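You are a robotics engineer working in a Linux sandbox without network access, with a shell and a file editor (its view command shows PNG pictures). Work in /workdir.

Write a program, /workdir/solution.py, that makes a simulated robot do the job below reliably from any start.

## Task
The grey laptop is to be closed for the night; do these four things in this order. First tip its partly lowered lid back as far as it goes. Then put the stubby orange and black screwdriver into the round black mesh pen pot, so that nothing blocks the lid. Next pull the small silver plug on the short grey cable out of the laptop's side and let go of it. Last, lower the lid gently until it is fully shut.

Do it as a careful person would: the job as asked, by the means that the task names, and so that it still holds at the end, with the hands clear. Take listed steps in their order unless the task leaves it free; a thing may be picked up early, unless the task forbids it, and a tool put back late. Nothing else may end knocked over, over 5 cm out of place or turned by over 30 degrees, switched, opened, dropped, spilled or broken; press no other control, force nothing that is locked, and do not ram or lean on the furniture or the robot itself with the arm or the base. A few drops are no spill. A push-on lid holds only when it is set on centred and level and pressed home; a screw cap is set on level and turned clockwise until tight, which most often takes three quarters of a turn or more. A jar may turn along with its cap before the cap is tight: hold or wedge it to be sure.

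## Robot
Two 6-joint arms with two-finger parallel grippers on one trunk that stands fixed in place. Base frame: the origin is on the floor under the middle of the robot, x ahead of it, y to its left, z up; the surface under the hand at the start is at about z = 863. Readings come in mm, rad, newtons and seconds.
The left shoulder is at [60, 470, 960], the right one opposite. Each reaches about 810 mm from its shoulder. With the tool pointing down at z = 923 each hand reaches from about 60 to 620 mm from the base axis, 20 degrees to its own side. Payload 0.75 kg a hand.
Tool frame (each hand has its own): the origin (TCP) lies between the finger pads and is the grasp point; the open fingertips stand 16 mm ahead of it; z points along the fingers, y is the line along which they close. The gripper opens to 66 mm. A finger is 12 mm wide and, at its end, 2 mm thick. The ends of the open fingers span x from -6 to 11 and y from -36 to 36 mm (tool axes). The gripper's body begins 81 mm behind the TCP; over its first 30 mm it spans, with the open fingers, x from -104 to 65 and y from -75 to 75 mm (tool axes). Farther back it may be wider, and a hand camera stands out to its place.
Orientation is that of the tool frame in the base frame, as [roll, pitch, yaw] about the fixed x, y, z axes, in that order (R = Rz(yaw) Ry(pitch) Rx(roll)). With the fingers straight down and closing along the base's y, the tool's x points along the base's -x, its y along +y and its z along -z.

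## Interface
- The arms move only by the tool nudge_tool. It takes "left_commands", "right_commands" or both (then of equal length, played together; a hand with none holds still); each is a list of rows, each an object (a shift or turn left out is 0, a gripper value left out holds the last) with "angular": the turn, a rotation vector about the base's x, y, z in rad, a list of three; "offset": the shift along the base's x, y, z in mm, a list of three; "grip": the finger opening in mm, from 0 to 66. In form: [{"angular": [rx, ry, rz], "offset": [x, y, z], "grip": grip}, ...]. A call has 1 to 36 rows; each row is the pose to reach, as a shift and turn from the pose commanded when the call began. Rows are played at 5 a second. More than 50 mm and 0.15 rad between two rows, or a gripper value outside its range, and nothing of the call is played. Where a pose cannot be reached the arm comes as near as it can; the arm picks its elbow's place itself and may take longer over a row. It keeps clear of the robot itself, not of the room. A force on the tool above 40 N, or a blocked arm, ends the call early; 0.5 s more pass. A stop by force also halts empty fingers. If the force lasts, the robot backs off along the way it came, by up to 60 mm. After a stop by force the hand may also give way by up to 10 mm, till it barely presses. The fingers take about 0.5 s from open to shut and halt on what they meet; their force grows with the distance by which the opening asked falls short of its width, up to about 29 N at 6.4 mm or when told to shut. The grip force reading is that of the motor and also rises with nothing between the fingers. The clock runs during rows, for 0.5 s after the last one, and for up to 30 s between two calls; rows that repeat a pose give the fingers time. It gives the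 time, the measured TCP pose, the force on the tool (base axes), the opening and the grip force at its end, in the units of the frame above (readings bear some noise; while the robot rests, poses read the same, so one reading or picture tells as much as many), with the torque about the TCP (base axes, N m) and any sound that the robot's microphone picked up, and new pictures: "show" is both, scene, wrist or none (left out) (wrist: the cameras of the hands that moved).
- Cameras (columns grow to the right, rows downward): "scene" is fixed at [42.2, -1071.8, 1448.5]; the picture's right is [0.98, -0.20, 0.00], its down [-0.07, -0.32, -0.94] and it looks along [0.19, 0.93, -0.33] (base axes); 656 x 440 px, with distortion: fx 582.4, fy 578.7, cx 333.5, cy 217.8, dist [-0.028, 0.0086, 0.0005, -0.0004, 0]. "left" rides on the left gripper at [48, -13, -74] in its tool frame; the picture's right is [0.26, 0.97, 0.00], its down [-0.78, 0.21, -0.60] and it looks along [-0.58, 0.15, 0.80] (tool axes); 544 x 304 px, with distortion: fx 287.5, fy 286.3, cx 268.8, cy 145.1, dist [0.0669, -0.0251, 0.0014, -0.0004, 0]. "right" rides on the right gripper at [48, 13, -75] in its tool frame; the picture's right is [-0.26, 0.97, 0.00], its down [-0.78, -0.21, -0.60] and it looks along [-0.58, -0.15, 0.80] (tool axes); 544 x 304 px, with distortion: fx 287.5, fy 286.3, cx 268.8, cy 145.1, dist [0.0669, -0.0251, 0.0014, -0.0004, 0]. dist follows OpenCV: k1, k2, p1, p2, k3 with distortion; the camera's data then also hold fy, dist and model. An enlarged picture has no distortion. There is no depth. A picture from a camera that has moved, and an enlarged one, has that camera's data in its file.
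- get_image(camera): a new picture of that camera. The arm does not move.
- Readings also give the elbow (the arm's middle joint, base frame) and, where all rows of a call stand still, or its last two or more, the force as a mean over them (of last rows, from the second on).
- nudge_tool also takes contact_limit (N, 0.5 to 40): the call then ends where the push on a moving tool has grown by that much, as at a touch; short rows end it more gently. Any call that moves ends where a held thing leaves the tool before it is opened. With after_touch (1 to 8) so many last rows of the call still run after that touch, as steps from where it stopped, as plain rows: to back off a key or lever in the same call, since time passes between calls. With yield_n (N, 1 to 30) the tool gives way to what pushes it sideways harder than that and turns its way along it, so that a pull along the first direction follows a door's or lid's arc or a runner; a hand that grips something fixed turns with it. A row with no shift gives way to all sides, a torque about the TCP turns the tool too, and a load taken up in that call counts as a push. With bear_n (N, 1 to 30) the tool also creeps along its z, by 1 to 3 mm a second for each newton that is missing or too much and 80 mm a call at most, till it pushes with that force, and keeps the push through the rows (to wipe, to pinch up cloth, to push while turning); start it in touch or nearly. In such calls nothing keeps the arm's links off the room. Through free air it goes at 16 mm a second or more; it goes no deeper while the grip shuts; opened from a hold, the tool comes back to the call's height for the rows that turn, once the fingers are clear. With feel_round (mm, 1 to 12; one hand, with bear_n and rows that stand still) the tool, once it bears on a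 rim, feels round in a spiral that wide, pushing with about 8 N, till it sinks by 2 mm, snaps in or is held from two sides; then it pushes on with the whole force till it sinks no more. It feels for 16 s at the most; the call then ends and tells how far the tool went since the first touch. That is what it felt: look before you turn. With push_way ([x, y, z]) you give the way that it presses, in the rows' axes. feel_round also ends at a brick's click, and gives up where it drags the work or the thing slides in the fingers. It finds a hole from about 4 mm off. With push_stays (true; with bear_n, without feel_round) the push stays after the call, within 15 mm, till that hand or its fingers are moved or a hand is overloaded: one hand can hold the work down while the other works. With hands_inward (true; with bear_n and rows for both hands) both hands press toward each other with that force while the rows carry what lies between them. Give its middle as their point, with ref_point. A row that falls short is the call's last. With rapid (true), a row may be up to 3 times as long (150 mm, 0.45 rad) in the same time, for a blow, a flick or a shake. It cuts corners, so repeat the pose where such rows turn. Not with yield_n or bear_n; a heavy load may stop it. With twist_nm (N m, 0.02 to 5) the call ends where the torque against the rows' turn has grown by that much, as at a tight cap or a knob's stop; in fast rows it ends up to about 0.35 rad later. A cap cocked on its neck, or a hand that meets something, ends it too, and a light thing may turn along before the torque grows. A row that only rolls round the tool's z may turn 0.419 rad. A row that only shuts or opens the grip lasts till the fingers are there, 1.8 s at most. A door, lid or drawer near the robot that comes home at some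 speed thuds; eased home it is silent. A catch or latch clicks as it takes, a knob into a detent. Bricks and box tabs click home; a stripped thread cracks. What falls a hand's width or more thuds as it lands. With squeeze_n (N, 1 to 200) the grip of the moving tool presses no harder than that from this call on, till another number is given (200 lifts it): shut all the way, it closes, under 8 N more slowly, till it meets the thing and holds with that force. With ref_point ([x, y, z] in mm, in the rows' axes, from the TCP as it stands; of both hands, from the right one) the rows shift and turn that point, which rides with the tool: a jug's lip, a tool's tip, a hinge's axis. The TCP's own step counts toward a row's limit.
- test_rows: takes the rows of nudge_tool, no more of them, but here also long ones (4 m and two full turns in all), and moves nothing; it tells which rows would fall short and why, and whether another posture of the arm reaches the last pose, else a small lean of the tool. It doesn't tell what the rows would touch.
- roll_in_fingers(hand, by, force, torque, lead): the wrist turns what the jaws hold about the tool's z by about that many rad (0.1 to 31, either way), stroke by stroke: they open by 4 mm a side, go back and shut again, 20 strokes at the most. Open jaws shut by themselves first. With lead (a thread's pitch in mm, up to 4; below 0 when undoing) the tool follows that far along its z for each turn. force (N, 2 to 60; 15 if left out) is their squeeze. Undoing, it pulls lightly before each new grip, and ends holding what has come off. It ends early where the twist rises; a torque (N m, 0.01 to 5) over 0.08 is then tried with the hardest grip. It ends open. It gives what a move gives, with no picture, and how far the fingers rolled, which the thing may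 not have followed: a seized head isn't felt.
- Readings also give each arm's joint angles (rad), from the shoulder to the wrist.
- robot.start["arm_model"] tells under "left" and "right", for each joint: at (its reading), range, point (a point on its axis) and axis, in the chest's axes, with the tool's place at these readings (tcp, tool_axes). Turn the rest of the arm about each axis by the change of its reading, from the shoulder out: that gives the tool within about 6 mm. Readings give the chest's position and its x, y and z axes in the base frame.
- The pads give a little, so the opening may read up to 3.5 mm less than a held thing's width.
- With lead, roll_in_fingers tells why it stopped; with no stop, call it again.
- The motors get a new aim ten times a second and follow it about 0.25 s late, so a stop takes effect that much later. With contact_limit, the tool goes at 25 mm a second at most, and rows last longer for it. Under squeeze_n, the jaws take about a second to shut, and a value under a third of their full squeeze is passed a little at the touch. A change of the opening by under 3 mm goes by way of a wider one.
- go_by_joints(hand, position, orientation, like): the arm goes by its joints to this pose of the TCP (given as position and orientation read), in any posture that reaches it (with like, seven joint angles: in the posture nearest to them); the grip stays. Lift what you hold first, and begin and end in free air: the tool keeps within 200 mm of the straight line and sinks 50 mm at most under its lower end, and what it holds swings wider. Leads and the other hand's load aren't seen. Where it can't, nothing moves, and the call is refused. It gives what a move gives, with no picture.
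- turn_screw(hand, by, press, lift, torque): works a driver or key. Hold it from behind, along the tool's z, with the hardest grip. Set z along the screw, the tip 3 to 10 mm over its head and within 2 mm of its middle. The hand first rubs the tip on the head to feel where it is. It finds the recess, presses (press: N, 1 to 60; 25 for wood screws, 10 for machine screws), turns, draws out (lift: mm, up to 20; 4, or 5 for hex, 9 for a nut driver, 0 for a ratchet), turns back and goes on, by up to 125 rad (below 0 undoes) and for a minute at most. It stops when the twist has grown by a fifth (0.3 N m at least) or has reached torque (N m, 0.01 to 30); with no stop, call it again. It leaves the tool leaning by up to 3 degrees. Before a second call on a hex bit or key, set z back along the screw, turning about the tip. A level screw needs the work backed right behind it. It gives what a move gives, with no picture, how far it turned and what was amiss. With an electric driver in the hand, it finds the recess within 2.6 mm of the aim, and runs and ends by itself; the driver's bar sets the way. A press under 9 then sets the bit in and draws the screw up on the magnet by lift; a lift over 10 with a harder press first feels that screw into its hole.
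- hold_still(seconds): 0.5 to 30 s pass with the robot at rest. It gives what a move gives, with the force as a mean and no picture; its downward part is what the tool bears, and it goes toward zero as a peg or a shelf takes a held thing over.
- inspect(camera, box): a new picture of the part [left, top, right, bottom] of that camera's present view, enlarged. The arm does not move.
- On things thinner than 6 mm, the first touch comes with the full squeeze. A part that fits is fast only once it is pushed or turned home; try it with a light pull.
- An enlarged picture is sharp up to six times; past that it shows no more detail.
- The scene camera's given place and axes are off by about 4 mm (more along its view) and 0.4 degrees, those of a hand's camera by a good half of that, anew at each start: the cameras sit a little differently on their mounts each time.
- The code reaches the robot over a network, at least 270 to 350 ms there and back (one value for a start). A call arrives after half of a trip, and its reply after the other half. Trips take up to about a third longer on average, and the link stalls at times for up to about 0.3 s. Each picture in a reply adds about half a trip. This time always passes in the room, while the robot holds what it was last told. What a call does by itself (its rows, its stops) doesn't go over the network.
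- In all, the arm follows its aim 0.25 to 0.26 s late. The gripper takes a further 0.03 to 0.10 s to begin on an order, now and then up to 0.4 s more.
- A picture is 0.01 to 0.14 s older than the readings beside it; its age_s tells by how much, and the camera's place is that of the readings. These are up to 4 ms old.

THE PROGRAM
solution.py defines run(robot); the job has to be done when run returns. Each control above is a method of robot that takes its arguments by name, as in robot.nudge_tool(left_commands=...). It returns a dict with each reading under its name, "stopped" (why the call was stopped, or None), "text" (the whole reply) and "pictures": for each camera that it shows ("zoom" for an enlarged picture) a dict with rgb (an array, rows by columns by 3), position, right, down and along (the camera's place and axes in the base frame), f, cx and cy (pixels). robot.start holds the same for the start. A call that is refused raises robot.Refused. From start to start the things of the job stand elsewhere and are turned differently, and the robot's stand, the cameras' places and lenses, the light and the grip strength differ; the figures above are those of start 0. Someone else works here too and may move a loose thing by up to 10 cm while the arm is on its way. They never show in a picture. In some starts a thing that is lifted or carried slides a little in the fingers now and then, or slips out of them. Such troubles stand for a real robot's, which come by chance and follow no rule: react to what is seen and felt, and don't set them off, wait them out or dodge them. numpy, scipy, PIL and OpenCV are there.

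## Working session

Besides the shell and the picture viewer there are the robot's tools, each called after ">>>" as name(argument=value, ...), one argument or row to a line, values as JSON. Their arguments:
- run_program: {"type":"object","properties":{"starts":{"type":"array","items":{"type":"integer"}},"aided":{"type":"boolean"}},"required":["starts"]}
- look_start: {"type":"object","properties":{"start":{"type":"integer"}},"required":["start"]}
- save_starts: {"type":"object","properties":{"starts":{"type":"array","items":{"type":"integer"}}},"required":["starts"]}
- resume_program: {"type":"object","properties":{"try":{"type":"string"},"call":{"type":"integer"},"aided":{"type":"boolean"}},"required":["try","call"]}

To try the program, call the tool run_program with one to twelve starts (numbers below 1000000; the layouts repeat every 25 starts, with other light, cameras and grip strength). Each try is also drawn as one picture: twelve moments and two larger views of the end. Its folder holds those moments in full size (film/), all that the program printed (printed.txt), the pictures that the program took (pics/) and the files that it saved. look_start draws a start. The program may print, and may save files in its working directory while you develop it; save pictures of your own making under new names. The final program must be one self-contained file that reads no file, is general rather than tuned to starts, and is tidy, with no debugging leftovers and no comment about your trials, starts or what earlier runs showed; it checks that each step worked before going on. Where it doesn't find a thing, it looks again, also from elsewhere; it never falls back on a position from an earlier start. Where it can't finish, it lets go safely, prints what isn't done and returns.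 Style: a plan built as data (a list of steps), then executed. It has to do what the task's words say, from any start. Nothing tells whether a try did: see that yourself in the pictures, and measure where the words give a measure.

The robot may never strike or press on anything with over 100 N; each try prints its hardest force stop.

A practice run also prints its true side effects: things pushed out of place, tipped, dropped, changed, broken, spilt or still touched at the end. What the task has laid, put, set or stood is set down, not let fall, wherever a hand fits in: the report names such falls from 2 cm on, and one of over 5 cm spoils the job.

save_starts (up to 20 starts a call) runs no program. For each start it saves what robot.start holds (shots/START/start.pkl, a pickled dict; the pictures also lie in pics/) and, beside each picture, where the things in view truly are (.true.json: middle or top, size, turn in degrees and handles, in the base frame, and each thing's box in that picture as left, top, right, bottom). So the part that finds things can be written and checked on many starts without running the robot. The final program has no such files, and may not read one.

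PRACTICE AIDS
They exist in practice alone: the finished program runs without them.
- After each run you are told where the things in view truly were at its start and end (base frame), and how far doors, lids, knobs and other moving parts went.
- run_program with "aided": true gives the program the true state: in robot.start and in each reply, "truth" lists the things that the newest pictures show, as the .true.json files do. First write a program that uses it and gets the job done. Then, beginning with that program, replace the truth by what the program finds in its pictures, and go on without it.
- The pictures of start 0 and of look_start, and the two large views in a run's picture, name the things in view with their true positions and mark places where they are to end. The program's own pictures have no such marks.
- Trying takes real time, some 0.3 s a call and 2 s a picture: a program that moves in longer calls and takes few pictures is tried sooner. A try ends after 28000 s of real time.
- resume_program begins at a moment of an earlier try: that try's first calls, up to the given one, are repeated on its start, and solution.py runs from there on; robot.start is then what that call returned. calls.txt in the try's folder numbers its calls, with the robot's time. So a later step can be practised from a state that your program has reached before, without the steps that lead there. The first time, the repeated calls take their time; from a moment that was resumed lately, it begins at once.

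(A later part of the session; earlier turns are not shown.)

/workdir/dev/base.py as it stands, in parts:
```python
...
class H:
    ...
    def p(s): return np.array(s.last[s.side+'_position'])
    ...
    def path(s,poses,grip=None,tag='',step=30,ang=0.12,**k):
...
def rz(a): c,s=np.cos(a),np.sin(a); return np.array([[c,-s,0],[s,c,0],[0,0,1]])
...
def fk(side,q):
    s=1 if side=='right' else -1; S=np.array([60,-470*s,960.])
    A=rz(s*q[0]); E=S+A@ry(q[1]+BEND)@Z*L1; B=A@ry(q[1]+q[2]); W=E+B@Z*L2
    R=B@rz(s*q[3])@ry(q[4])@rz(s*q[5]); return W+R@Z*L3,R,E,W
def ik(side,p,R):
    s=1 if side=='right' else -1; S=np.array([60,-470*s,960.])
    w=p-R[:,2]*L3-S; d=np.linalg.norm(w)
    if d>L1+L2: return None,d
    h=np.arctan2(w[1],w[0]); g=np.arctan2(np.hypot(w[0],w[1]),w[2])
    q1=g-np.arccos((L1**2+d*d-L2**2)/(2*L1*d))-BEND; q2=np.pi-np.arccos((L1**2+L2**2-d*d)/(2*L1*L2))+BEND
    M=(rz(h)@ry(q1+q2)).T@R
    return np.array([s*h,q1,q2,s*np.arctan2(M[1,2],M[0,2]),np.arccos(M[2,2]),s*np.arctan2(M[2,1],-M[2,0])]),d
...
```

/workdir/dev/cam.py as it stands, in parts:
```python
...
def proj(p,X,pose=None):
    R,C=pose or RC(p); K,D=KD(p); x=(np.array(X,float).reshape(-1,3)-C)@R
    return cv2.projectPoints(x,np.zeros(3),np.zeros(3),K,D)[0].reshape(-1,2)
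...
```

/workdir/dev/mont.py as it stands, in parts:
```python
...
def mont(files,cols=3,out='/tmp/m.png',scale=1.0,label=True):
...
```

View /tmp/m.png

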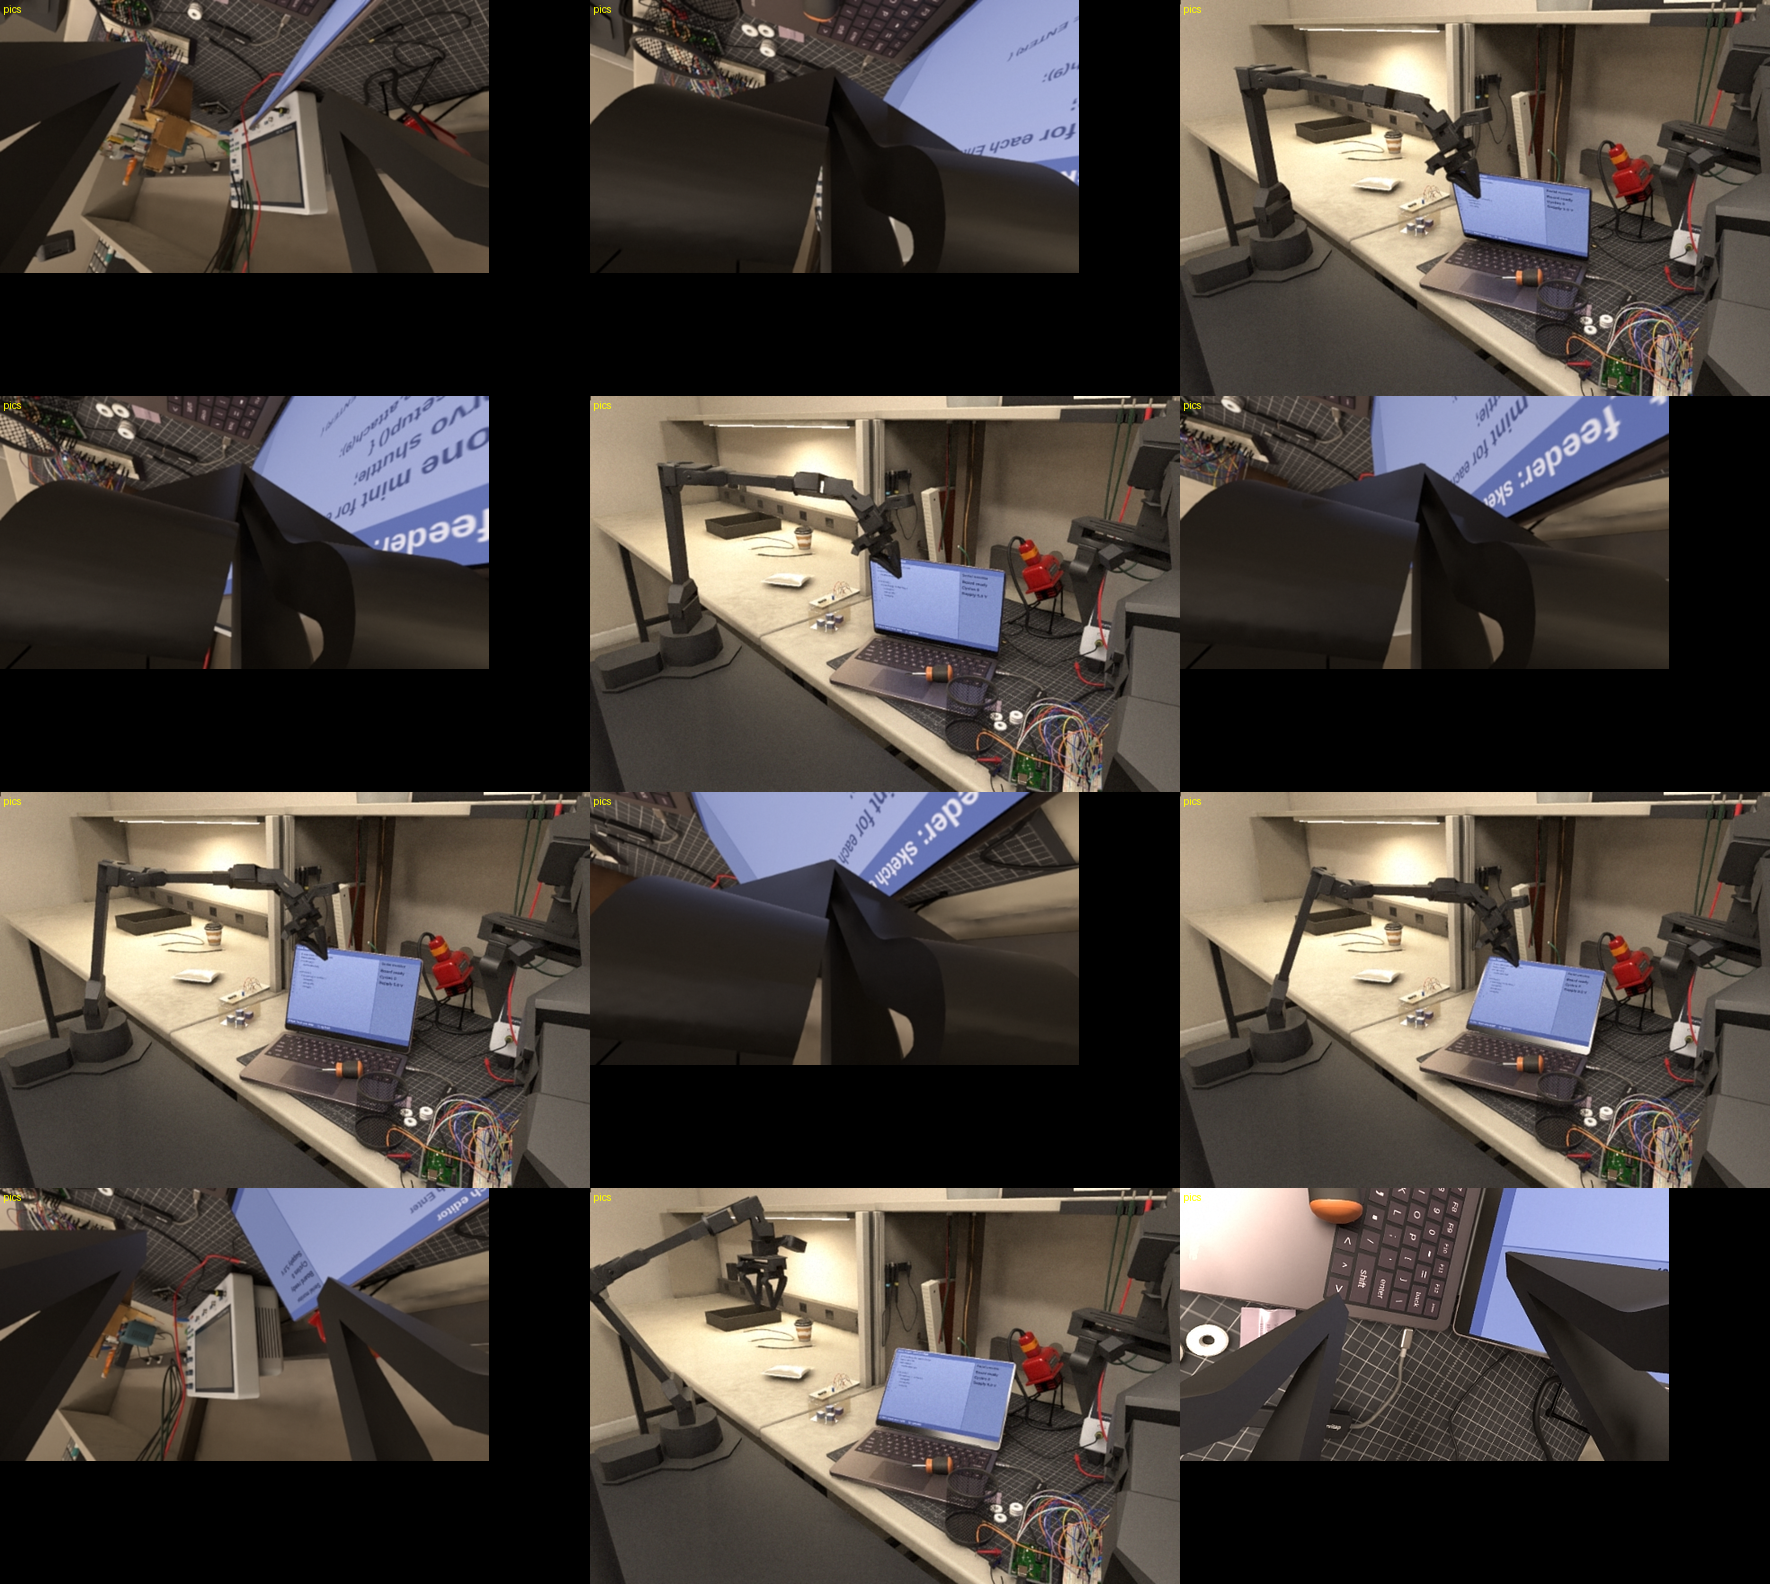

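```bash
cd /workdir; cat > /tmp/t.py <<'E'
import sys; sys.path.insert(0,'/workdir/dev')
from base import *; from cam import *; from mont import mont
LOG=pickle.load(open('runs/005_start1/log.pkl','rb'))
T={}
for tag,side,d in LOG:
    for t in d.get('truth',[]):
        if 'centre' in t: T[t['name']]=t
piv=np.array([455,66,0.]); A=rz(np.radians(23))
keys=sorted([(tuple(((np.array(t['centre'])-piv)@A).round(1)),n) for n,t in T.items() if n.endswith(' key')],key=lambda k:(round(k[0][0]/18.0+.3),-k[0][1]))
print([(n[:-4],float(k[0]),float(k[1])) for k,n in keys])
for n,t in T.items():
    if not n.endswith(' key') and 'wire' not in n: print(t)
V=[d for tag,side,d in LOG if tag=='c']
mont([d['pictures']['right']['rgb'] for d in V[:24]],4,scale=0.8)
E
python3 /tmp/t.py
```

```text
[('left ctrl', -113.4, 109.0), ('left alt', -114.0, 89.7), ('menu', -114.1, 69.1), ('space', -113.5, 9.1), ('right alt', -113.8, -50.6), ('right ctrl', -112.9, -71.6), ('left arrow', -113.5, -90.9), ('up arrow', -112.8, -109.6), ('right arrow', -113.4, -128.9), ('z', -96.3, 85.4), ('x', -96.9, 66.1), ('c', -96.1, 47.3), ('v', -96.7, 28.0), ('b', -96.0, 9.3), ('n', -96.6, -10.1), ('m', -95.9, -28.8), ('comma', -96.5, -48.1), ('period', -95.8, -66.9), ('slash', -96.3, -86.2), ('right shift', -96.2, -116.7), ('a', -79.4, 94.5), ('s', -78.7, 75.8), ('d', -79.2, 56.5), ('f', -78.5, 37.7), ('g', -79.1, 18.4), ('h', -78.4, -0.4), ('j', -79.0, -19.7), ('k', -78.3, -38.5), ('l', -78.8, -57.8), ('semicolon', -79.0, -76.2), ('apostrophe', -78.3, -94.9), ('enter', -78.5, -120.9), ('q', -62.2, 99.2), ('w', -61.5, 80.4), ('e', -62.1, 61.1), ('r', -61.3, 42.3), ('o', -61.3, -52.2), ('p', -60.9, -71.9), ('left bracket', -61.1, -90.3), ('right bracket', -60.8, -110.0), ('backslash', -61.0, -128.4), ('1', -42.7, 109.4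), ('2', -43.2, 90.1), ('3', -42.5, 71.3), ('4', -43.1, 52.0), ('5', -42.4, 33.2), ('back', -43.8, -123.7), ('esc', -26.0, 122.9), ('f1', -25.0, 99.7), ('f2', -26.5, 80.8), ('f3', -25.8, 62.0), ('f4', -25.5, 42.3), ('f5', -25.7, 23.9), ('f6', -25.4, 4.2), ('f7', -26.9, -14.7), ('power', -26.1, -128.0)]
{'name': 'laptop lid', 'centre': [519.0, 93.0, 955.0], 'handles': [[579.0, 119.0, 1033.0]], 'moves': 'turns', 'axis': [-0.39, 0.92, 0.0], 'pivot': [456.0, 66.0, 877.0], 'now': 130.0, 'shut_open': [0.0, 130.0]}
{'name': 'stubby screwdriver', 'centre': [344.0, -21.0, 892.0], 'size': [95.0, 36.0, 33.0], 'yaw': 128.0, 'tilt': 0, 'foot_top_z': [875.0, 908.0], 'handles': [[360.0, -41.0, 891.0]]}
{'name': 'silver adapter plug', 'centre': [480.0, -103.0, 870.0], 'size': [11.0, 6.0, 27.0], 'yaw': 23.0, 'tilt': 90, 'foot_top_z': [867.0, 873.0]}
{'name': 'pen pot', 'centre': [275.0, -173.0, 912.0], 'size': [80.0, 80.0, 98.0], 'yaw': -90.0, 'tilt': 0, 'foot_top_z': [863.0, 961.0]}
{'name': 'mint wrapper', 'centre': [379.0, -150.0, 865.0], 'size': [30.0, 4.0, 34.0], 'yaw': -60.0, 'tilt': 90, 'foot_top_z': [863.0, 867.0]}
{'name': 'ring mint', 'centre': [371.0, -203.0, 876.0], 'size': [22.0, 22.0, 5.0], 'yaw': 70.0, 'tilt': 0, 'foot_top_z': [873.0, 879.0]}
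{'name': 'grey laptop', 'centre': [356.0, 24.0, 869.0], 'size': [300.0, 213.0, 12.0], 'yaw': -67.0, 'tilt': 0, 'foot_top_z': [863.0, 875.0]}
{'name': 'red hook clip', 'centre': [251.0, -231.0, 874.0], 'size': [24.0, 36.0, 24.0], 'yaw': -97.0, 'tilt': 15, 'foot_top_z': [856.0, 891.0]}
{'name': 'red test lead', 'centre': [583.0, -246.0, 1073.0], 'corners': [[609.0, -205.0, 867.0], [609.0, -205.0, 867.0], [550.0, -275.0, 964.0], [568.0, -291.0, 907.0]], 'top_z': 1354.0}
{'name': 'usb adapter', 'centre': [454.0, -199.0, 868.0], 'size': [52.0, 22.0, 11.0], 'yaw': 14.0, 'tilt': 0, 'foot_top_z': [863.0, 874.0]}
{'name': 'adapter cable', 'centre': [494.0, -157.0, 867.0], 'corners': [[485.0, -115.0, 870.0], [485.0, -115.0, 870.0], [478.0, -193.0, 869.0], [488.0, -191.0, 869.0]], 'top_z': 870.0}
```

View /tmp/m.png

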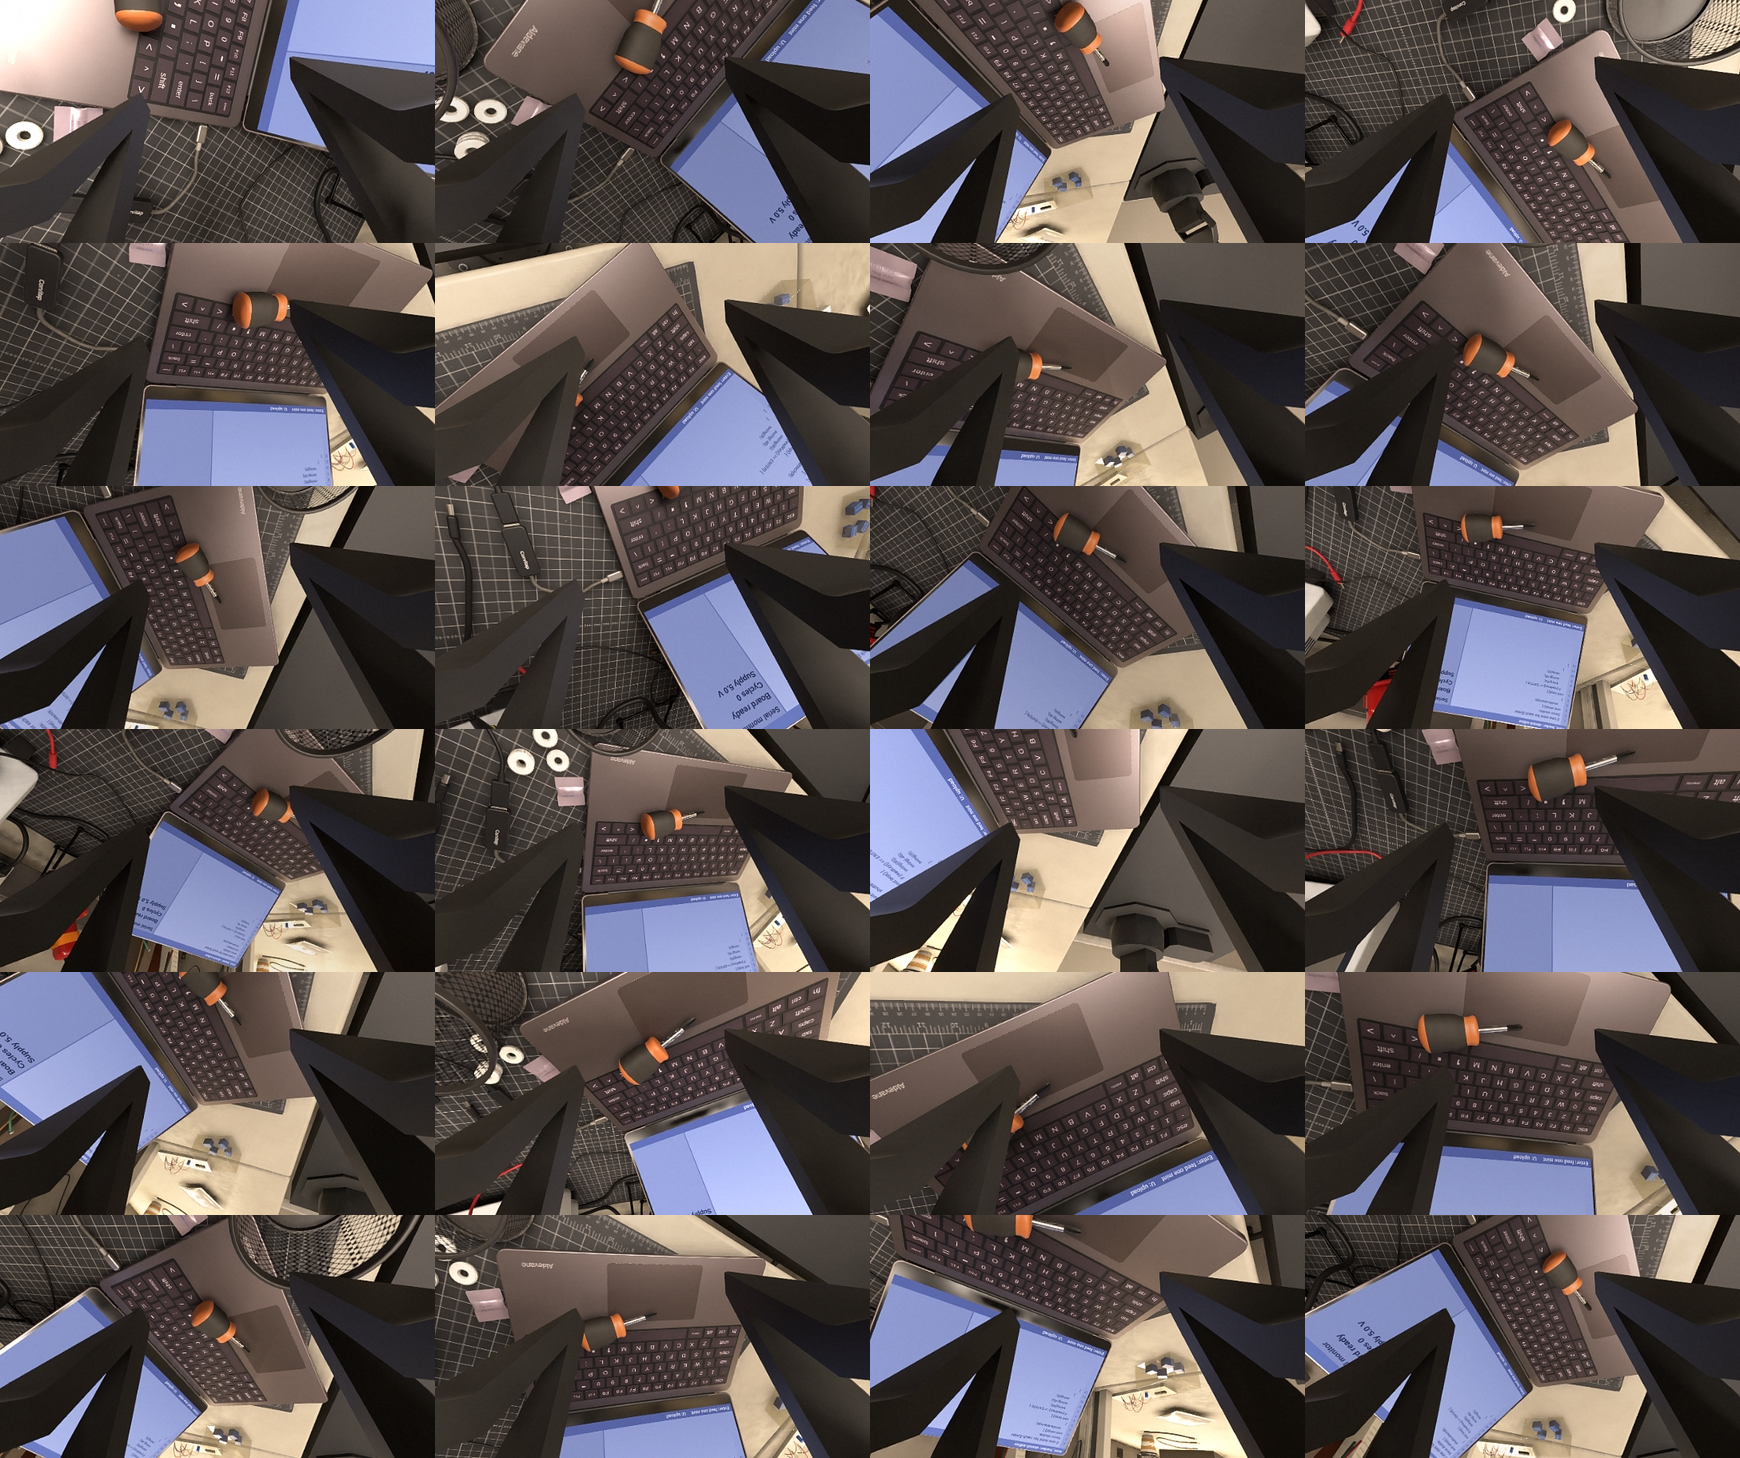

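```bash
cd /workdir; cat > /tmp/t.py <<'E'
import sys; sys.path.insert(0,'/workdir/dev')
from base import *; from cam import *; from mont import mont
from scipy.optimize import minimize
from scipy.ndimage import map_coordinates
LOG=pickle.load(open('runs/005_start1/log.pkl','rb'))
piv=np.array([455.3,65.8,0.]); A=rz(np.radians(23))
V=[d for tag,side,d in LOG if tag=='c']
rows=[[1,1,1,1.15,5.2,1.15,1,1,1,1],[2.25]+[1]*10+[2.25],[1.75]+[1]*11+[1.75],[1.5]+[1]*13,[1]*13+[1.5],[1.5]+[1]*13]
C=[];G=[]
for i,r in enumerate(rows):
    y=137.75
    for w in r:
        if w<3: C.append([-113.6+17.55*i,y-w*9.5,876.5]); G.append([[-113.6+17.55*i+s*8.7,y-w*9.5+t*9.5*w,876.5] for s,t in[(1,0),(-1,0),(0,1),(0,-1)]])
        y-=w*19
C=np.array(C)@A.T+piv;G=np.array(G).reshape(-1,3)@A.T+piv
def ortho(p,pose,z,k=3,ur=(-225,5),ar=(-195,160)):
    aa,uu=np.meshgrid(np.arange(ar[1],ar[0],-1/k),np.arange(ur[1],ur[0],-1/k))
    X=np.c_[uu.ravel(),aa.ravel(),np.full(uu.size,z)]@A.T+piv
    m=proj(p,X,pose).reshape(*uu.shape,2).astype(np.float32); return cv2.remap(p['rgb'],m,None,cv2.INTER_CUBIC)
out=[]
for n in [13,19,21,4]:
    d=V[n];p=d['pictures']['right'];R,Cc=RC(p);tcp=np.array(d['right_position'])
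    g=np.log(cv2.cvtColor(p['rgb'],cv2.COLOR_RGB2GRAY).astype(np.float32)+10); g=cv2.GaussianBlur(g,(0,0),1.5)
    def pose(x): D=Rot.from_rotvec(np.radians(x[:3])).as_matrix(); return D@R,tcp+D@(Cc-tcp)+(x[3:]*3 if len(x)>3 else 0)
    def sc(x):
        px=proj(p,np.r_[C,G],pose(x)); v=map_coordinates(g,px.T[::-1],order=1,mode='nearest')
        return -np.clip(v[:len(C)]-v[len(C):].reshape(-1,4).max(1),0,.3).sum()
    cand=[np.array([i,j,k],float) for i in np.arange(-6,6.1,.75) for j in np.arange(-6,6.1,.75) for k in np.arange(-6,6.1,1)]
    s=np.array([sc(x) for x in cand]); 
    o=min([minimize(sc,np.r_[cand[i],0,0,0],method='Powell') for i in np.argsort(s)[:5]],key=lambda o:o.fun)
    print(o.x,o.fun); out.append(ortho(p,pose(o.x),876.5,k=2.5))
mont(out,2)
E
python3 /tmp/t.py
```

```text
[ 4.8  0.4 -1.7 -5.4 -0.2  3.2] -18.770515
[ 6.5  0.2 -1.3 -1.6 -4.5  4.2] -14.823486
[ 4.3  2.3 -0.9 -4.7  0.3  2.5] -17.043804
[ 4.9  0.1 -1.9 -5.2 -0.5  1.7] -16.19817
```

View /tmp/m.png

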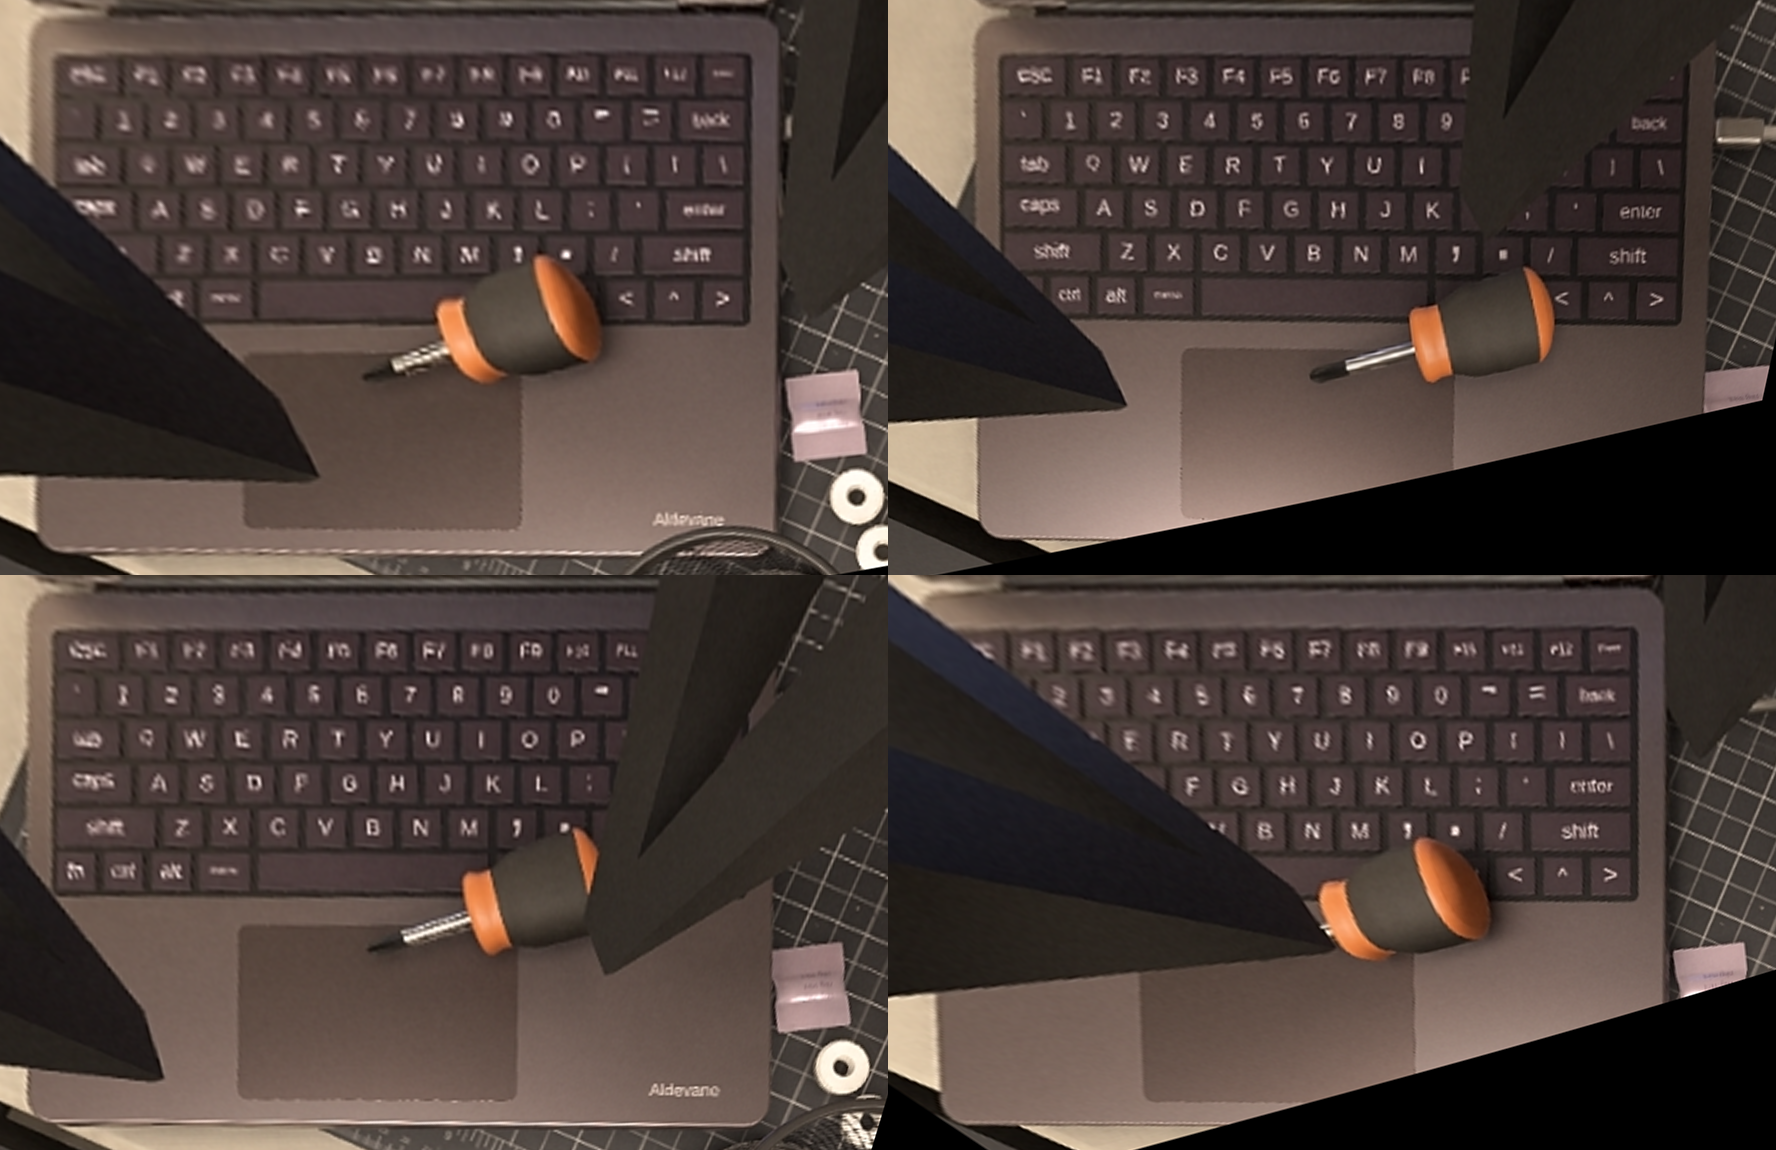

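```bash
cd /workdir; cat > dev/kb.py <<'E'
from base import *; from cam import *
from scipy.optimize import least_squares
from scipy.spatial import cKDTree
from scipy import ndimage as ndi
rows=[[1,1,1,1.15,5.2,1.15,1,1,1,1],[2.25]+[1]*10+[2.25],[1.75]+[1]*11+[1.75],[1.5]+[1]*13,[1]*13+[1.5],[1.5]+[1]*13]
KEYS=np.array([[-113.6+17.55*i,137.75-19*(sum(r[:j])+w/2),876.5] for i,r in enumerate(rows) for j,w in enumerate(r) if w<3])
TREE=cKDTree(KEYS)
def ortho(p,pose,z,k=3,ur=(-225,5),ar=(-195,160)):
    aa,uu=np.meshgrid(np.arange(ar[1],ar[0],-1/k),np.arange(ur[1],ur[0],-1/k))
    X=np.c_[uu.ravel(),aa.ravel(),np.full(uu.size,z)]
    x=(X-pose[1])@pose[0]; bad=np.hypot(x[:,0],x[:,1])>1.3*x[:,2]
    m=proj(p,X,pose); m[bad]=-9; m=m.reshape(*uu.shape,2).astype(np.float32); return cv2.remap(p['rgb'],m,None,cv2.INTER_LINEAR),X.reshape(*uu.shape,3)
def legends(p,pose,m=70):
    k=1.5;im,X=ortho(p,pose,876.5,k,(-122-m,-17+m),(-138-m,138+m))
    g=np.log(im[...,1].astype(np.float32)+12)
    g=cv2.GaussianBlur(g,(0,0),.8)
    bg=cv2.medianBlur(im[...,1],21).astype(np.float32); t=np.clip(g-np.log(bg+12)-.12,0,.35)
    b=cv2.GaussianBlur(t,(0,0),3.2*k,sigmaY=2.4*k)
    pk=(b==cv2.dilate(b,np.ones((17,17))))&(b>.02)&(cv2.erode(im.max(2),np.ones((15,15)))>0)
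    r,c=np.nonzero(pk[1:-1,1:-1]);r+=1;c+=1
    dr=.5*(b[r-1,c]-b[r+1,c])/(b[r-1,c]-2*b[r,c]+b[r+1,c]-1e-9);dc=.5*(b[r,c-1]-b[r,c+1])/(b[r,c-1]-2*b[r,c]+b[r,c+1]-1e-9)
    P=X[r,c]-np.c_[dr,dc,0*dr]/k
    return (P-pose[1])@pose[0]
def hit(v,R,C,z=876.5):
    w=v@R.T; return C+w*((z-C[2])/w[:,2:])
def refine(v,pose,gates=(7,5,3,2,2)):
    R,C=pose;x=np.zeros(6)
    f=lambda x:(Rot.from_rotvec(x[:3]).as_matrix()@R,C+x[3:])
    for gate in gates:
        d,i=TREE.query(hit(v,*f(x)));s=d<gate
        if s.sum()<6: return pose,0,9
        x=least_squares(lambda x:np.r_[(hit(v[s],*f(x))-KEYS[i[s]])[:,:2].ravel()/(gate/3),x[:3]/.1,x[3:]/30],x,x_scale=[.01]*3+[1]*3,loss='soft_l1').x
    d,i=TREE.query(hit(v,*f(x)));s=d<2
    return f(x),np.exp(-d**2/2/1.2**2).sum(),np.sqrt((d[s]**2).mean())
def locate(p,pose):
    v=legends(p,pose);R,C=pose;P=hit(v,R,C)[:,:2]
    c=[];S=np.stack(np.meshgrid(*[np.arange(-50,51,2.5)]*2),-1).reshape(-1,1,2)
    for ya in np.radians(np.arange(-8,8.1,2)):
      for sc in (.88,.92,.96,1,1.04,1.08,1.12):
        m=P.mean(0);Q=(P-m)@rz(ya)[:2,:2].T*sc+m
        q=np.clip((Q+S+400).round().astype(int),0,799);s=LUT[q[...,0],q[...,1]].sum(1);i=s.argmax()
        m3=np.r_[m,876.5]
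        c.append((s[i],rz(ya)@R,rz(ya)@(C-m3)*sc+m3+np.r_[S[i,0],0]))
    c.sort(key=lambda t:-t[0])
    best=max([refine(v,t[1:]) for t in c[:6]],key=lambda t:t[1])
    return refine(legends(p,best[0],10),best[0],(4,3,2))
g=np.stack(np.meshgrid(np.arange(-400,400),np.arange(-400,400),[876.5],indexing='ij'),-1)[:,:,0]
LUT=np.exp(-TREE.query(g)[0]**2/2/3**2)
E
cat > /tmp/t.py <<'E'
import sys; sys.path.insert(0,'/workdir/dev')
from kb import *
LOG=pickle.load(open('runs/005_start1/log.pkl','rb'))
piv=np.array([455.3,65.8,0.]); A=rz(np.radians(23))
V=[d for tag,side,d in LOG if tag=='c']
out=[]
for n,d in enumerate(V):
    p=d['pictures']['right'];R,Cc=RC(p);tcp=np.array(d['right_position']);Rt=Rot.from_euler('xyz',d['right_orientation']).as_matrix()
    (R2,C2),s,rms=locate(p,(A.T@R,A.T@(Cc-piv)))
    R2=A@R2;C2=A@C2+piv;D=R2@R.T;t2=C2+D@(tcp-Cc);rv=np.degrees(Rot.from_matrix(D).as_rotvec())
    q=np.delete(d['right_joint angles'],2)
    print(n,'%.0f %.2f'%(s,rms),'rot',rv,'tool',Rt.T@rv,'dTCP',t2-tcp,'dcam',C2-Cc,'mount',Rt.T@(Cc-tcp),p['age_s'])
    out.append((q,tcp,Rt,t2,D@Rt,s,d['right_wrist_force'],d['right_torque']))
pickle.dump(out,open('/tmp/cal1.pkl','wb'))
E
time python3 /tmp/t.py
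```

```text
0 21 0.73 rot [ 4.7  0.6 -3.2] tool [-4.5  1.1  3.2] dTCP [-4.5  3.2 11.9] dcam [-4.3 -1.  11.3] mount [ 48.   12.4 -75.5] 0.115
1 42 0.70 rot [ 5.1  2.7 -3.8] tool [-4.7  1.   5. ] dTCP [-5.7  3.9  6.9] dcam [-3.5  1.2  7.9] mount [ 47.9  12.6 -75.1] 0.109
2 56 0.64 rot [ 4.9  3.  -1.6] tool [-1.1 -5.7  1.2] dTCP [-5.7 -3.2  3.6] dcam [-3.9 -9.2 -2.1] mount [ 47.9  13.1 -75.5] 0.121
3 58 0.62 rot [ 5.   4.3 -1.4] tool [-4.3 -4.9  1.5] dTCP [-9.1 -2.1 -4.6] dcam [-3.7 -8.4 -4.8] mount [ 47.9  12.8 -75.5] 0.132
4 48 0.64 rot [ 4.5  1.8 -1.9] tool [-3.7 -3.2  1.8] dTCP [-10.    0.8   5. ] dcam [-9.3 -3.8  2.2] mount [ 48.3  12.5 -75.7] 0.107
5 58 0.55 rot [ 4.3  3.3 -1.1] tool [-4.8  2.2  1.6] dTCP [-6.5 -1.  11.5] dcam [-2.5 -6.3 11.1] mount [ 48.1  12.7 -75.5] 0.106
6 43 0.59 rot [ 4.9  3.3 -3.3] tool [-3.9 -4.9  2.7] dTCP [-8.5  3.6  5.3] dcam [-7.7 -2.   0.8] mount [ 48.2  13.1 -75.4] 0.126
7 52 0.62 rot [ 5.2  4.1 -2.2] tool [-4.5 -5.1  1.8] dTCP [-11.3  -1.5   0.8] dcam [-7.2 -8.2 -1.9] mount [ 48.1  12.9 -75.5] 0.123
8 62 0.66 rot [ 4.1  3.6 -1.1] tool [-1.8 -5.   1.8] dTCP [-9.4 -2.5 -1.4] dcam [-5.3 -7.9 -4. ] mount [ 48.   12.9 -75.5] 0.107
9 51 0.62 rot [ 5.   1.6 -0.7] tool [-5.3 -0.7 -0.2] dTCP [-10.8  -2.2   9.1] dcam [-9.  -8.9  7. ] mount [ 48.   12.3 -75.5] 0.129
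10 64 0.65 rot [ 3.8  4.1 -0.1] tool [-4.8 -2.8  0.2] dTCP [-9.9 -4.7 -3.9] dcam [-4.6 -9.5 -2.9] mount [ 47.9  12.7 -75.3] 0.106
11 62 0.61 rot [3.5 4.1 0.7] tool [-5.5 -0.1 -0. ] dTCP [-10.8  -4.8  -2.8] dcam [-5.8 -9.5 -0.5] mount [ 48.1  12.9 -75.5] 0.1
12 60 0.59 rot [ 4.9  2.8 -2. ] tool [-3.  -3.5  3.8] dTCP [-13.    2.6  -0.4] dcam [-12.1  -0.8  -3.2] mount [ 48.1  12.9 -75.4] 0.114
13 60 0.69 rot [ 5.1  1.2 -1.3] tool [-4.2 -3.4  0.5] dTCP [-10.5   0.6   6.3] dcam [-10.   -5.5   2.9] mount [ 48.3  12.8 -75.2] 0.129
14 33 0.47 rot [ 3.9  4.6 -1.6] tool [-1.9 -5.2  2.7] dTCP [-6.8 -5.3  2.9] dcam [ -3.1 -10.1  -1.4] mount [ 47.8  12.8 -75.3] 0.13
15 31 0.71 rot [ 4.4  3.5 -0.2] tool [-5.6  0.5  0.5] dTCP [-13.9   0.3  -1.5] dcam [-9.8 -4.7  1.3] mount [ 48.   12.3 -75.4] 0.127
16 50 0.66 rot [ 3.8  4.6 -1.5] tool [-3.5 -3.8  3.3] dTCP [-8.4 -5.2 -4.2] dcam [-4.8 -8.7 -5.8] mount [ 48.2  12.7 -75.7] 0.103
17 45 0.67 rot [ 3.8  3.8 -1.2] tool [-4.3  2.6  2.3] dTCP [-13.5   1.6   0.2] dcam [-9.4 -1.3  3.8] mount [ 48.   12.  -75.6] 0.114
18 54 0.54 rot [ 4.5  3.4 -1.4] tool [-5.5  1.7  0.8] dTCP [-10.8   0.5   8.9] dcam [-6.1 -5.4  9.7] mount [ 48.3  12.6 -75.5] 0.108
19 53 0.61 rot [ 6.8  1.9 -0.5] tool [-5.7 -4.1 -0.4] dTCP [-8.2  2.5 16.3] dcam [-5.8 -6.8 14.2] mount [ 48.2  12.8 -75.2] 0.123
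20 31 0.53 rot [ 1.2  5.9 -2.7] tool [-5.4 -1.3  3.6] dTCP [ -4.8   2.7 -26.6] dcam [ -0.9   2.5 -25.3] mount [ 47.9  12.9 -75.4] 0.119
21 52 0.59 rot [ 4.7  2.6 -0.5] tool [-5.2 -1.3 -0.3] dTCP [-11.   -1.    5.3] dcam [-7.6 -7.3  3.9] mount [ 48.   12.8 -75.4] 0.128
22 59 0.62 rot [ 3.9  5.3 -2.2] tool [-5.3 -1.   4.4] dTCP [-9.4 -4.9 -1.8] dcam [-6.6 -6.5 -0.7] mount [ 47.9  12.9 -75.8] 0.123
23 64 0.62 rot [ 4.9  3.2 -0.6] tool [-2.2 -5.2  1.6] dTCP [-11.9  -1.5  -3.7] dcam [-8.1 -7.6 -6.2] mount [ 48.1  13.  -75.7] 0.128
24 56 0.74 rot [4.  3.4 0. ] tool [-5.2 -0.4  0. ] dTCP [-12.4  -1.7  -0.5] dcam [-8.1 -6.9  0.7] mount [ 47.9  12.6 -75.4] 0.1
25 29 0.54 rot [ 4.3  3.2 -2.4] tool [-4.2 -3.7  1.5] dTCP [-8.9 -1.9 10.4] dcam [-7.  -7.1  6.8] mount [ 47.9  12.8 -75.4] 0.118
26 56 0.68 rot [ 4.6  2.8 -1.7] tool [-1.2 -5.3  1.6] dTCP [-6.1  2.2  5.1] dcam [-5.5 -2.5 -1.2] mount [ 48.   13.2 -75.8] 0.109
27 54 0.71 rot [ 4.8  2.8 -1.4] tool [-2.4 -4.5  2.6] dTCP [-6.3 -1.6  7.5] dcam [-5.9 -4.9  2.1] mount [ 47.9  13.  -75.3] 0.106
28 61 0.58 rot [ 4.6  3.1 -1.9] tool [-4.7  2.2  2.7] dTCP [-8.7  2.5  9.7] dcam [-5.2 -2.4 10.2] mount [ 47.8  12.4 -75.3] 0.107
29 36 0.73 rot [ 5.2  1.  -1.1] tool [-4.5  2.7  1.1] dTCP [-13.4   6.3  10.1] dcam [-12.   -0.7  10. ] mount [ 47.6  12.1 -75.5] 0.121
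30 57 0.61 rot [ 5.2  2.4 -3.1] tool [-6.3 -1.6  1.1] dTCP [-9.   3.   7.5] dcam [-6.7 -4.   5.8] mount [ 48.3  12.2 -75.4] 0.123
31 64 0.62 rot [ 4.2  3.7 -0.9] tool [-2.6 -4.9  1.3] dTCP [-8.2 -4.1 -1.2] dcam [-3.9 -9.7 -3.6] mount [ 47.8  12.9 -75.7] 0.107
32 55 0.61 rot [ 3.6  3.7 -2.2] tool [-3.6  1.3  4.1] dTCP [-6.1  1.   7.7] dcam [-3.4 -0.9  9. ] mount [ 47.9  12.8 -75.7] 0.128
33 49 0.46 rot [ 4.7  3.7 -1.1] tool [-2.4 -5.2  2. ] dTCP [-6.9 -2.8  1.2] dcam [-3.6 -8.3 -2.9] mount [ 48.1  12.9 -75.6] 0.103
34 51 0.65 rot [ 5.   1.9 -1.3] tool [-3.8 -3.4  2.1] dTCP [-10.1   3.9   2.8] dcam [-9.2 -0.5 -0.5] mount [ 48.1  12.6 -75.6] 0.111
35 44 0.47 rot [ 4.5  2.8 -2.6] tool [-0.8 -5.2  2.7] dTCP [-4.8 -4.   9.6] dcam [-5.8 -8.2  3.3] mount [ 47.6  12.8 -75.3] 0.12
real	0m13.827s
user	0m16.427s
sys	0m1.499s
```

```bash
cd /workdir; cat > /tmp/t2.py <<'E'
import sys; sys.path.insert(0,'/workdir/dev')
from kb import *
D=[d for d in pickle.load(open('/tmp/cal1.pkl','rb')) if d[5]>40]
np.set_printoptions(precision=2)
def jac(q):
    p,R,E,W=fk('right',q);J=[]
    for i in range(6):
        e=np.zeros(6);e[i]=1e-5;p2,R2,E2,W2=fk('right',q+e)
        U=lambda p,R,E,W:(1.0*E[2]+.9*W[2]+.9*(W[2]+R[2,2]*90))*9.81e-3
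        J.append(np.r_[(p2-p)/1e-2,Rot.from_matrix(R2@R.T).as_rotvec()/1e-5,-(U(p2,R2,E2,W2)-U(p,R,E,W))/1e-5])
    return np.array(J)
Q=[ik('right',d[1],d[2])[0] for d in D];J=[jac(q) for q in Q]
G=np.array([j[:,6] for j in J]);F=np.array([j[:,:6]@np.r_[d[6],d[7]] for j,d in zip(J,D)])
print('fric torque\n',F[:8],F.std(0));print('grav',G.mean(0),G.std(0))
def res(x,use,raw=False):
    r=[]
    for d,q,g,f in zip(D,Q,G,F):
        dq=x[:6]*use[0]+x[6:12]*g*use[1]+x[12:18]*f/F.std(0)*use[2]
        p,R,_,_=fk('right',q+np.radians(dq))
        p=p+R@x[18:21]*use[3];R=R@Rot.from_rotvec(np.radians(x[21:24])*use[3]).as_matrix()
        B=Rot.from_rotvec(np.radians(x[27:30])*use[4]).as_matrix();S=np.array([60,-470,960]);p=B@(p-S)+S+x[24:27]*use[4];R=B@R
        r.append(np.r_[d[3]-p,np.degrees(Rot.from_matrix(d[4]@R.T).as_rotvec())*3])
    r=np.array(r)
    return r if raw else np.r_[r.ravel(),x*.03]
for use in [(1,0,0,0,0),(1,0,0,1,0),(1,1,0,1,0),(1,0,1,1,0),(1,1,1,1,0),(1,0,0,1,1),(1,1,1,1,1)]:
    x=least_squares(res,np.zeros(30),args=(use,)).x;r=res(x,use,True)
    print(use,'rms',np.sqrt((r**2).mean(0))/[1,1,1,3,3,3]);print('    ',*[x[6*i:6*i+6] for i in range(5) if use[i]])
E
python3 /tmp/t2.py
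```

```text
fric torque
 [[-0.89 -0.02 -5.03  0.21 -3.7   0.07]
 [ 1.02  3.39  6.44  0.04  5.04 -0.02]
 [ 1.71 -0.05 -4.93 -0.23 -3.86 -0.04]
 [-0.12 -0.77 -5.56  0.22 -3.86 -0.04]
 [ 1.07  1.86  5.75 -0.72  4.44 -0.05]
 [-0.71 -0.34 -5.4   0.48 -3.65  0.04]
 [-0.5   1.76  5.33  0.18  3.14  0.03]
 [ 0.55 -0.75 -4.84 -0.27 -3.37  0.01]] [0.86 1.81 4.84 0.33 3.53 0.04]
grav [ 0.    9.63  5.28 -0.02  0.07  0.  ] [0.   1.39 0.2  0.2  0.13 0.  ]
(1, 0, 0, 0, 0) rms [2.45 3.54 2.64 0.71 0.61 0.69]
     [-1.2  -2.42  3.21  5.29 -2.34  0.41]
(1, 0, 0, 1, 0) rms [1.74 2.29 2.38 0.59 0.47 0.64]
     [-1.19 -1.54  1.57  4.97 -1.33  0.26] [ 4.17  1.62  1.85 -0.35 -0.71  0.26]
(1, 1, 0, 1, 0) rms [1.36 1.99 2.32 0.57 0.5  0.58]
     [-1.24 -1.96  2.72  5.06 -1.15  0.3 ] [-0.    0.01 -0.27  2.64  1.46  0.  ] [ 4.11  1.28  5.86 -0.38 -0.39  0.27]
(1, 0, 1, 1, 0) rms [1.73 2.16 2.28 0.6  0.47 0.63]
     [-1.21 -1.6   1.71  5.03 -1.47  0.27] [-0.04  0.01  0.11  0.03  0.01  0.21] [ 4.28  1.66  1.7  -0.32 -0.64  0.26]
(1, 1, 1, 1, 0) rms [1.27 1.79 2.24 0.58 0.49 0.56]
     [-1.26 -1.49  4.21  5.13 -1.31  0.27] [ 0.   -0.04 -0.52  2.64  1.89  0.  ] [-0.04  0.03  0.12  0.05  0.01  0.23] [ 4.29  1.39  5.54 -0.33 -0.33  0.31]
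(1, 0, 0, 1, 1) rms [1.15 1.66 2.32 0.52 0.43 0.56]
     [-0.75 -1.91 -0.34  4.97 -0.33  0.16] [ 3.73  1.11 -2.5  -0.31 -0.42  0.18] [ -5.    -0.49 -10.53  -0.64   0.6   -0.77]
(1, 1, 1, 1, 1) rms [1.06 1.52 2.19 0.46 0.43 0.5 ]
     [-0.83 -0.24 -0.3   5.1  -0.61  0.17] [-0.   -0.09 -0.02  1.03  0.99  0.  ] [-0.05  0.04  0.08  0.05 -0.    0.29] [ 3.58  1.09  0.57 -0.3  -0.21  0.14] [-6.17 -1.91 -6.85 -0.13  0.18 -0.79]
```

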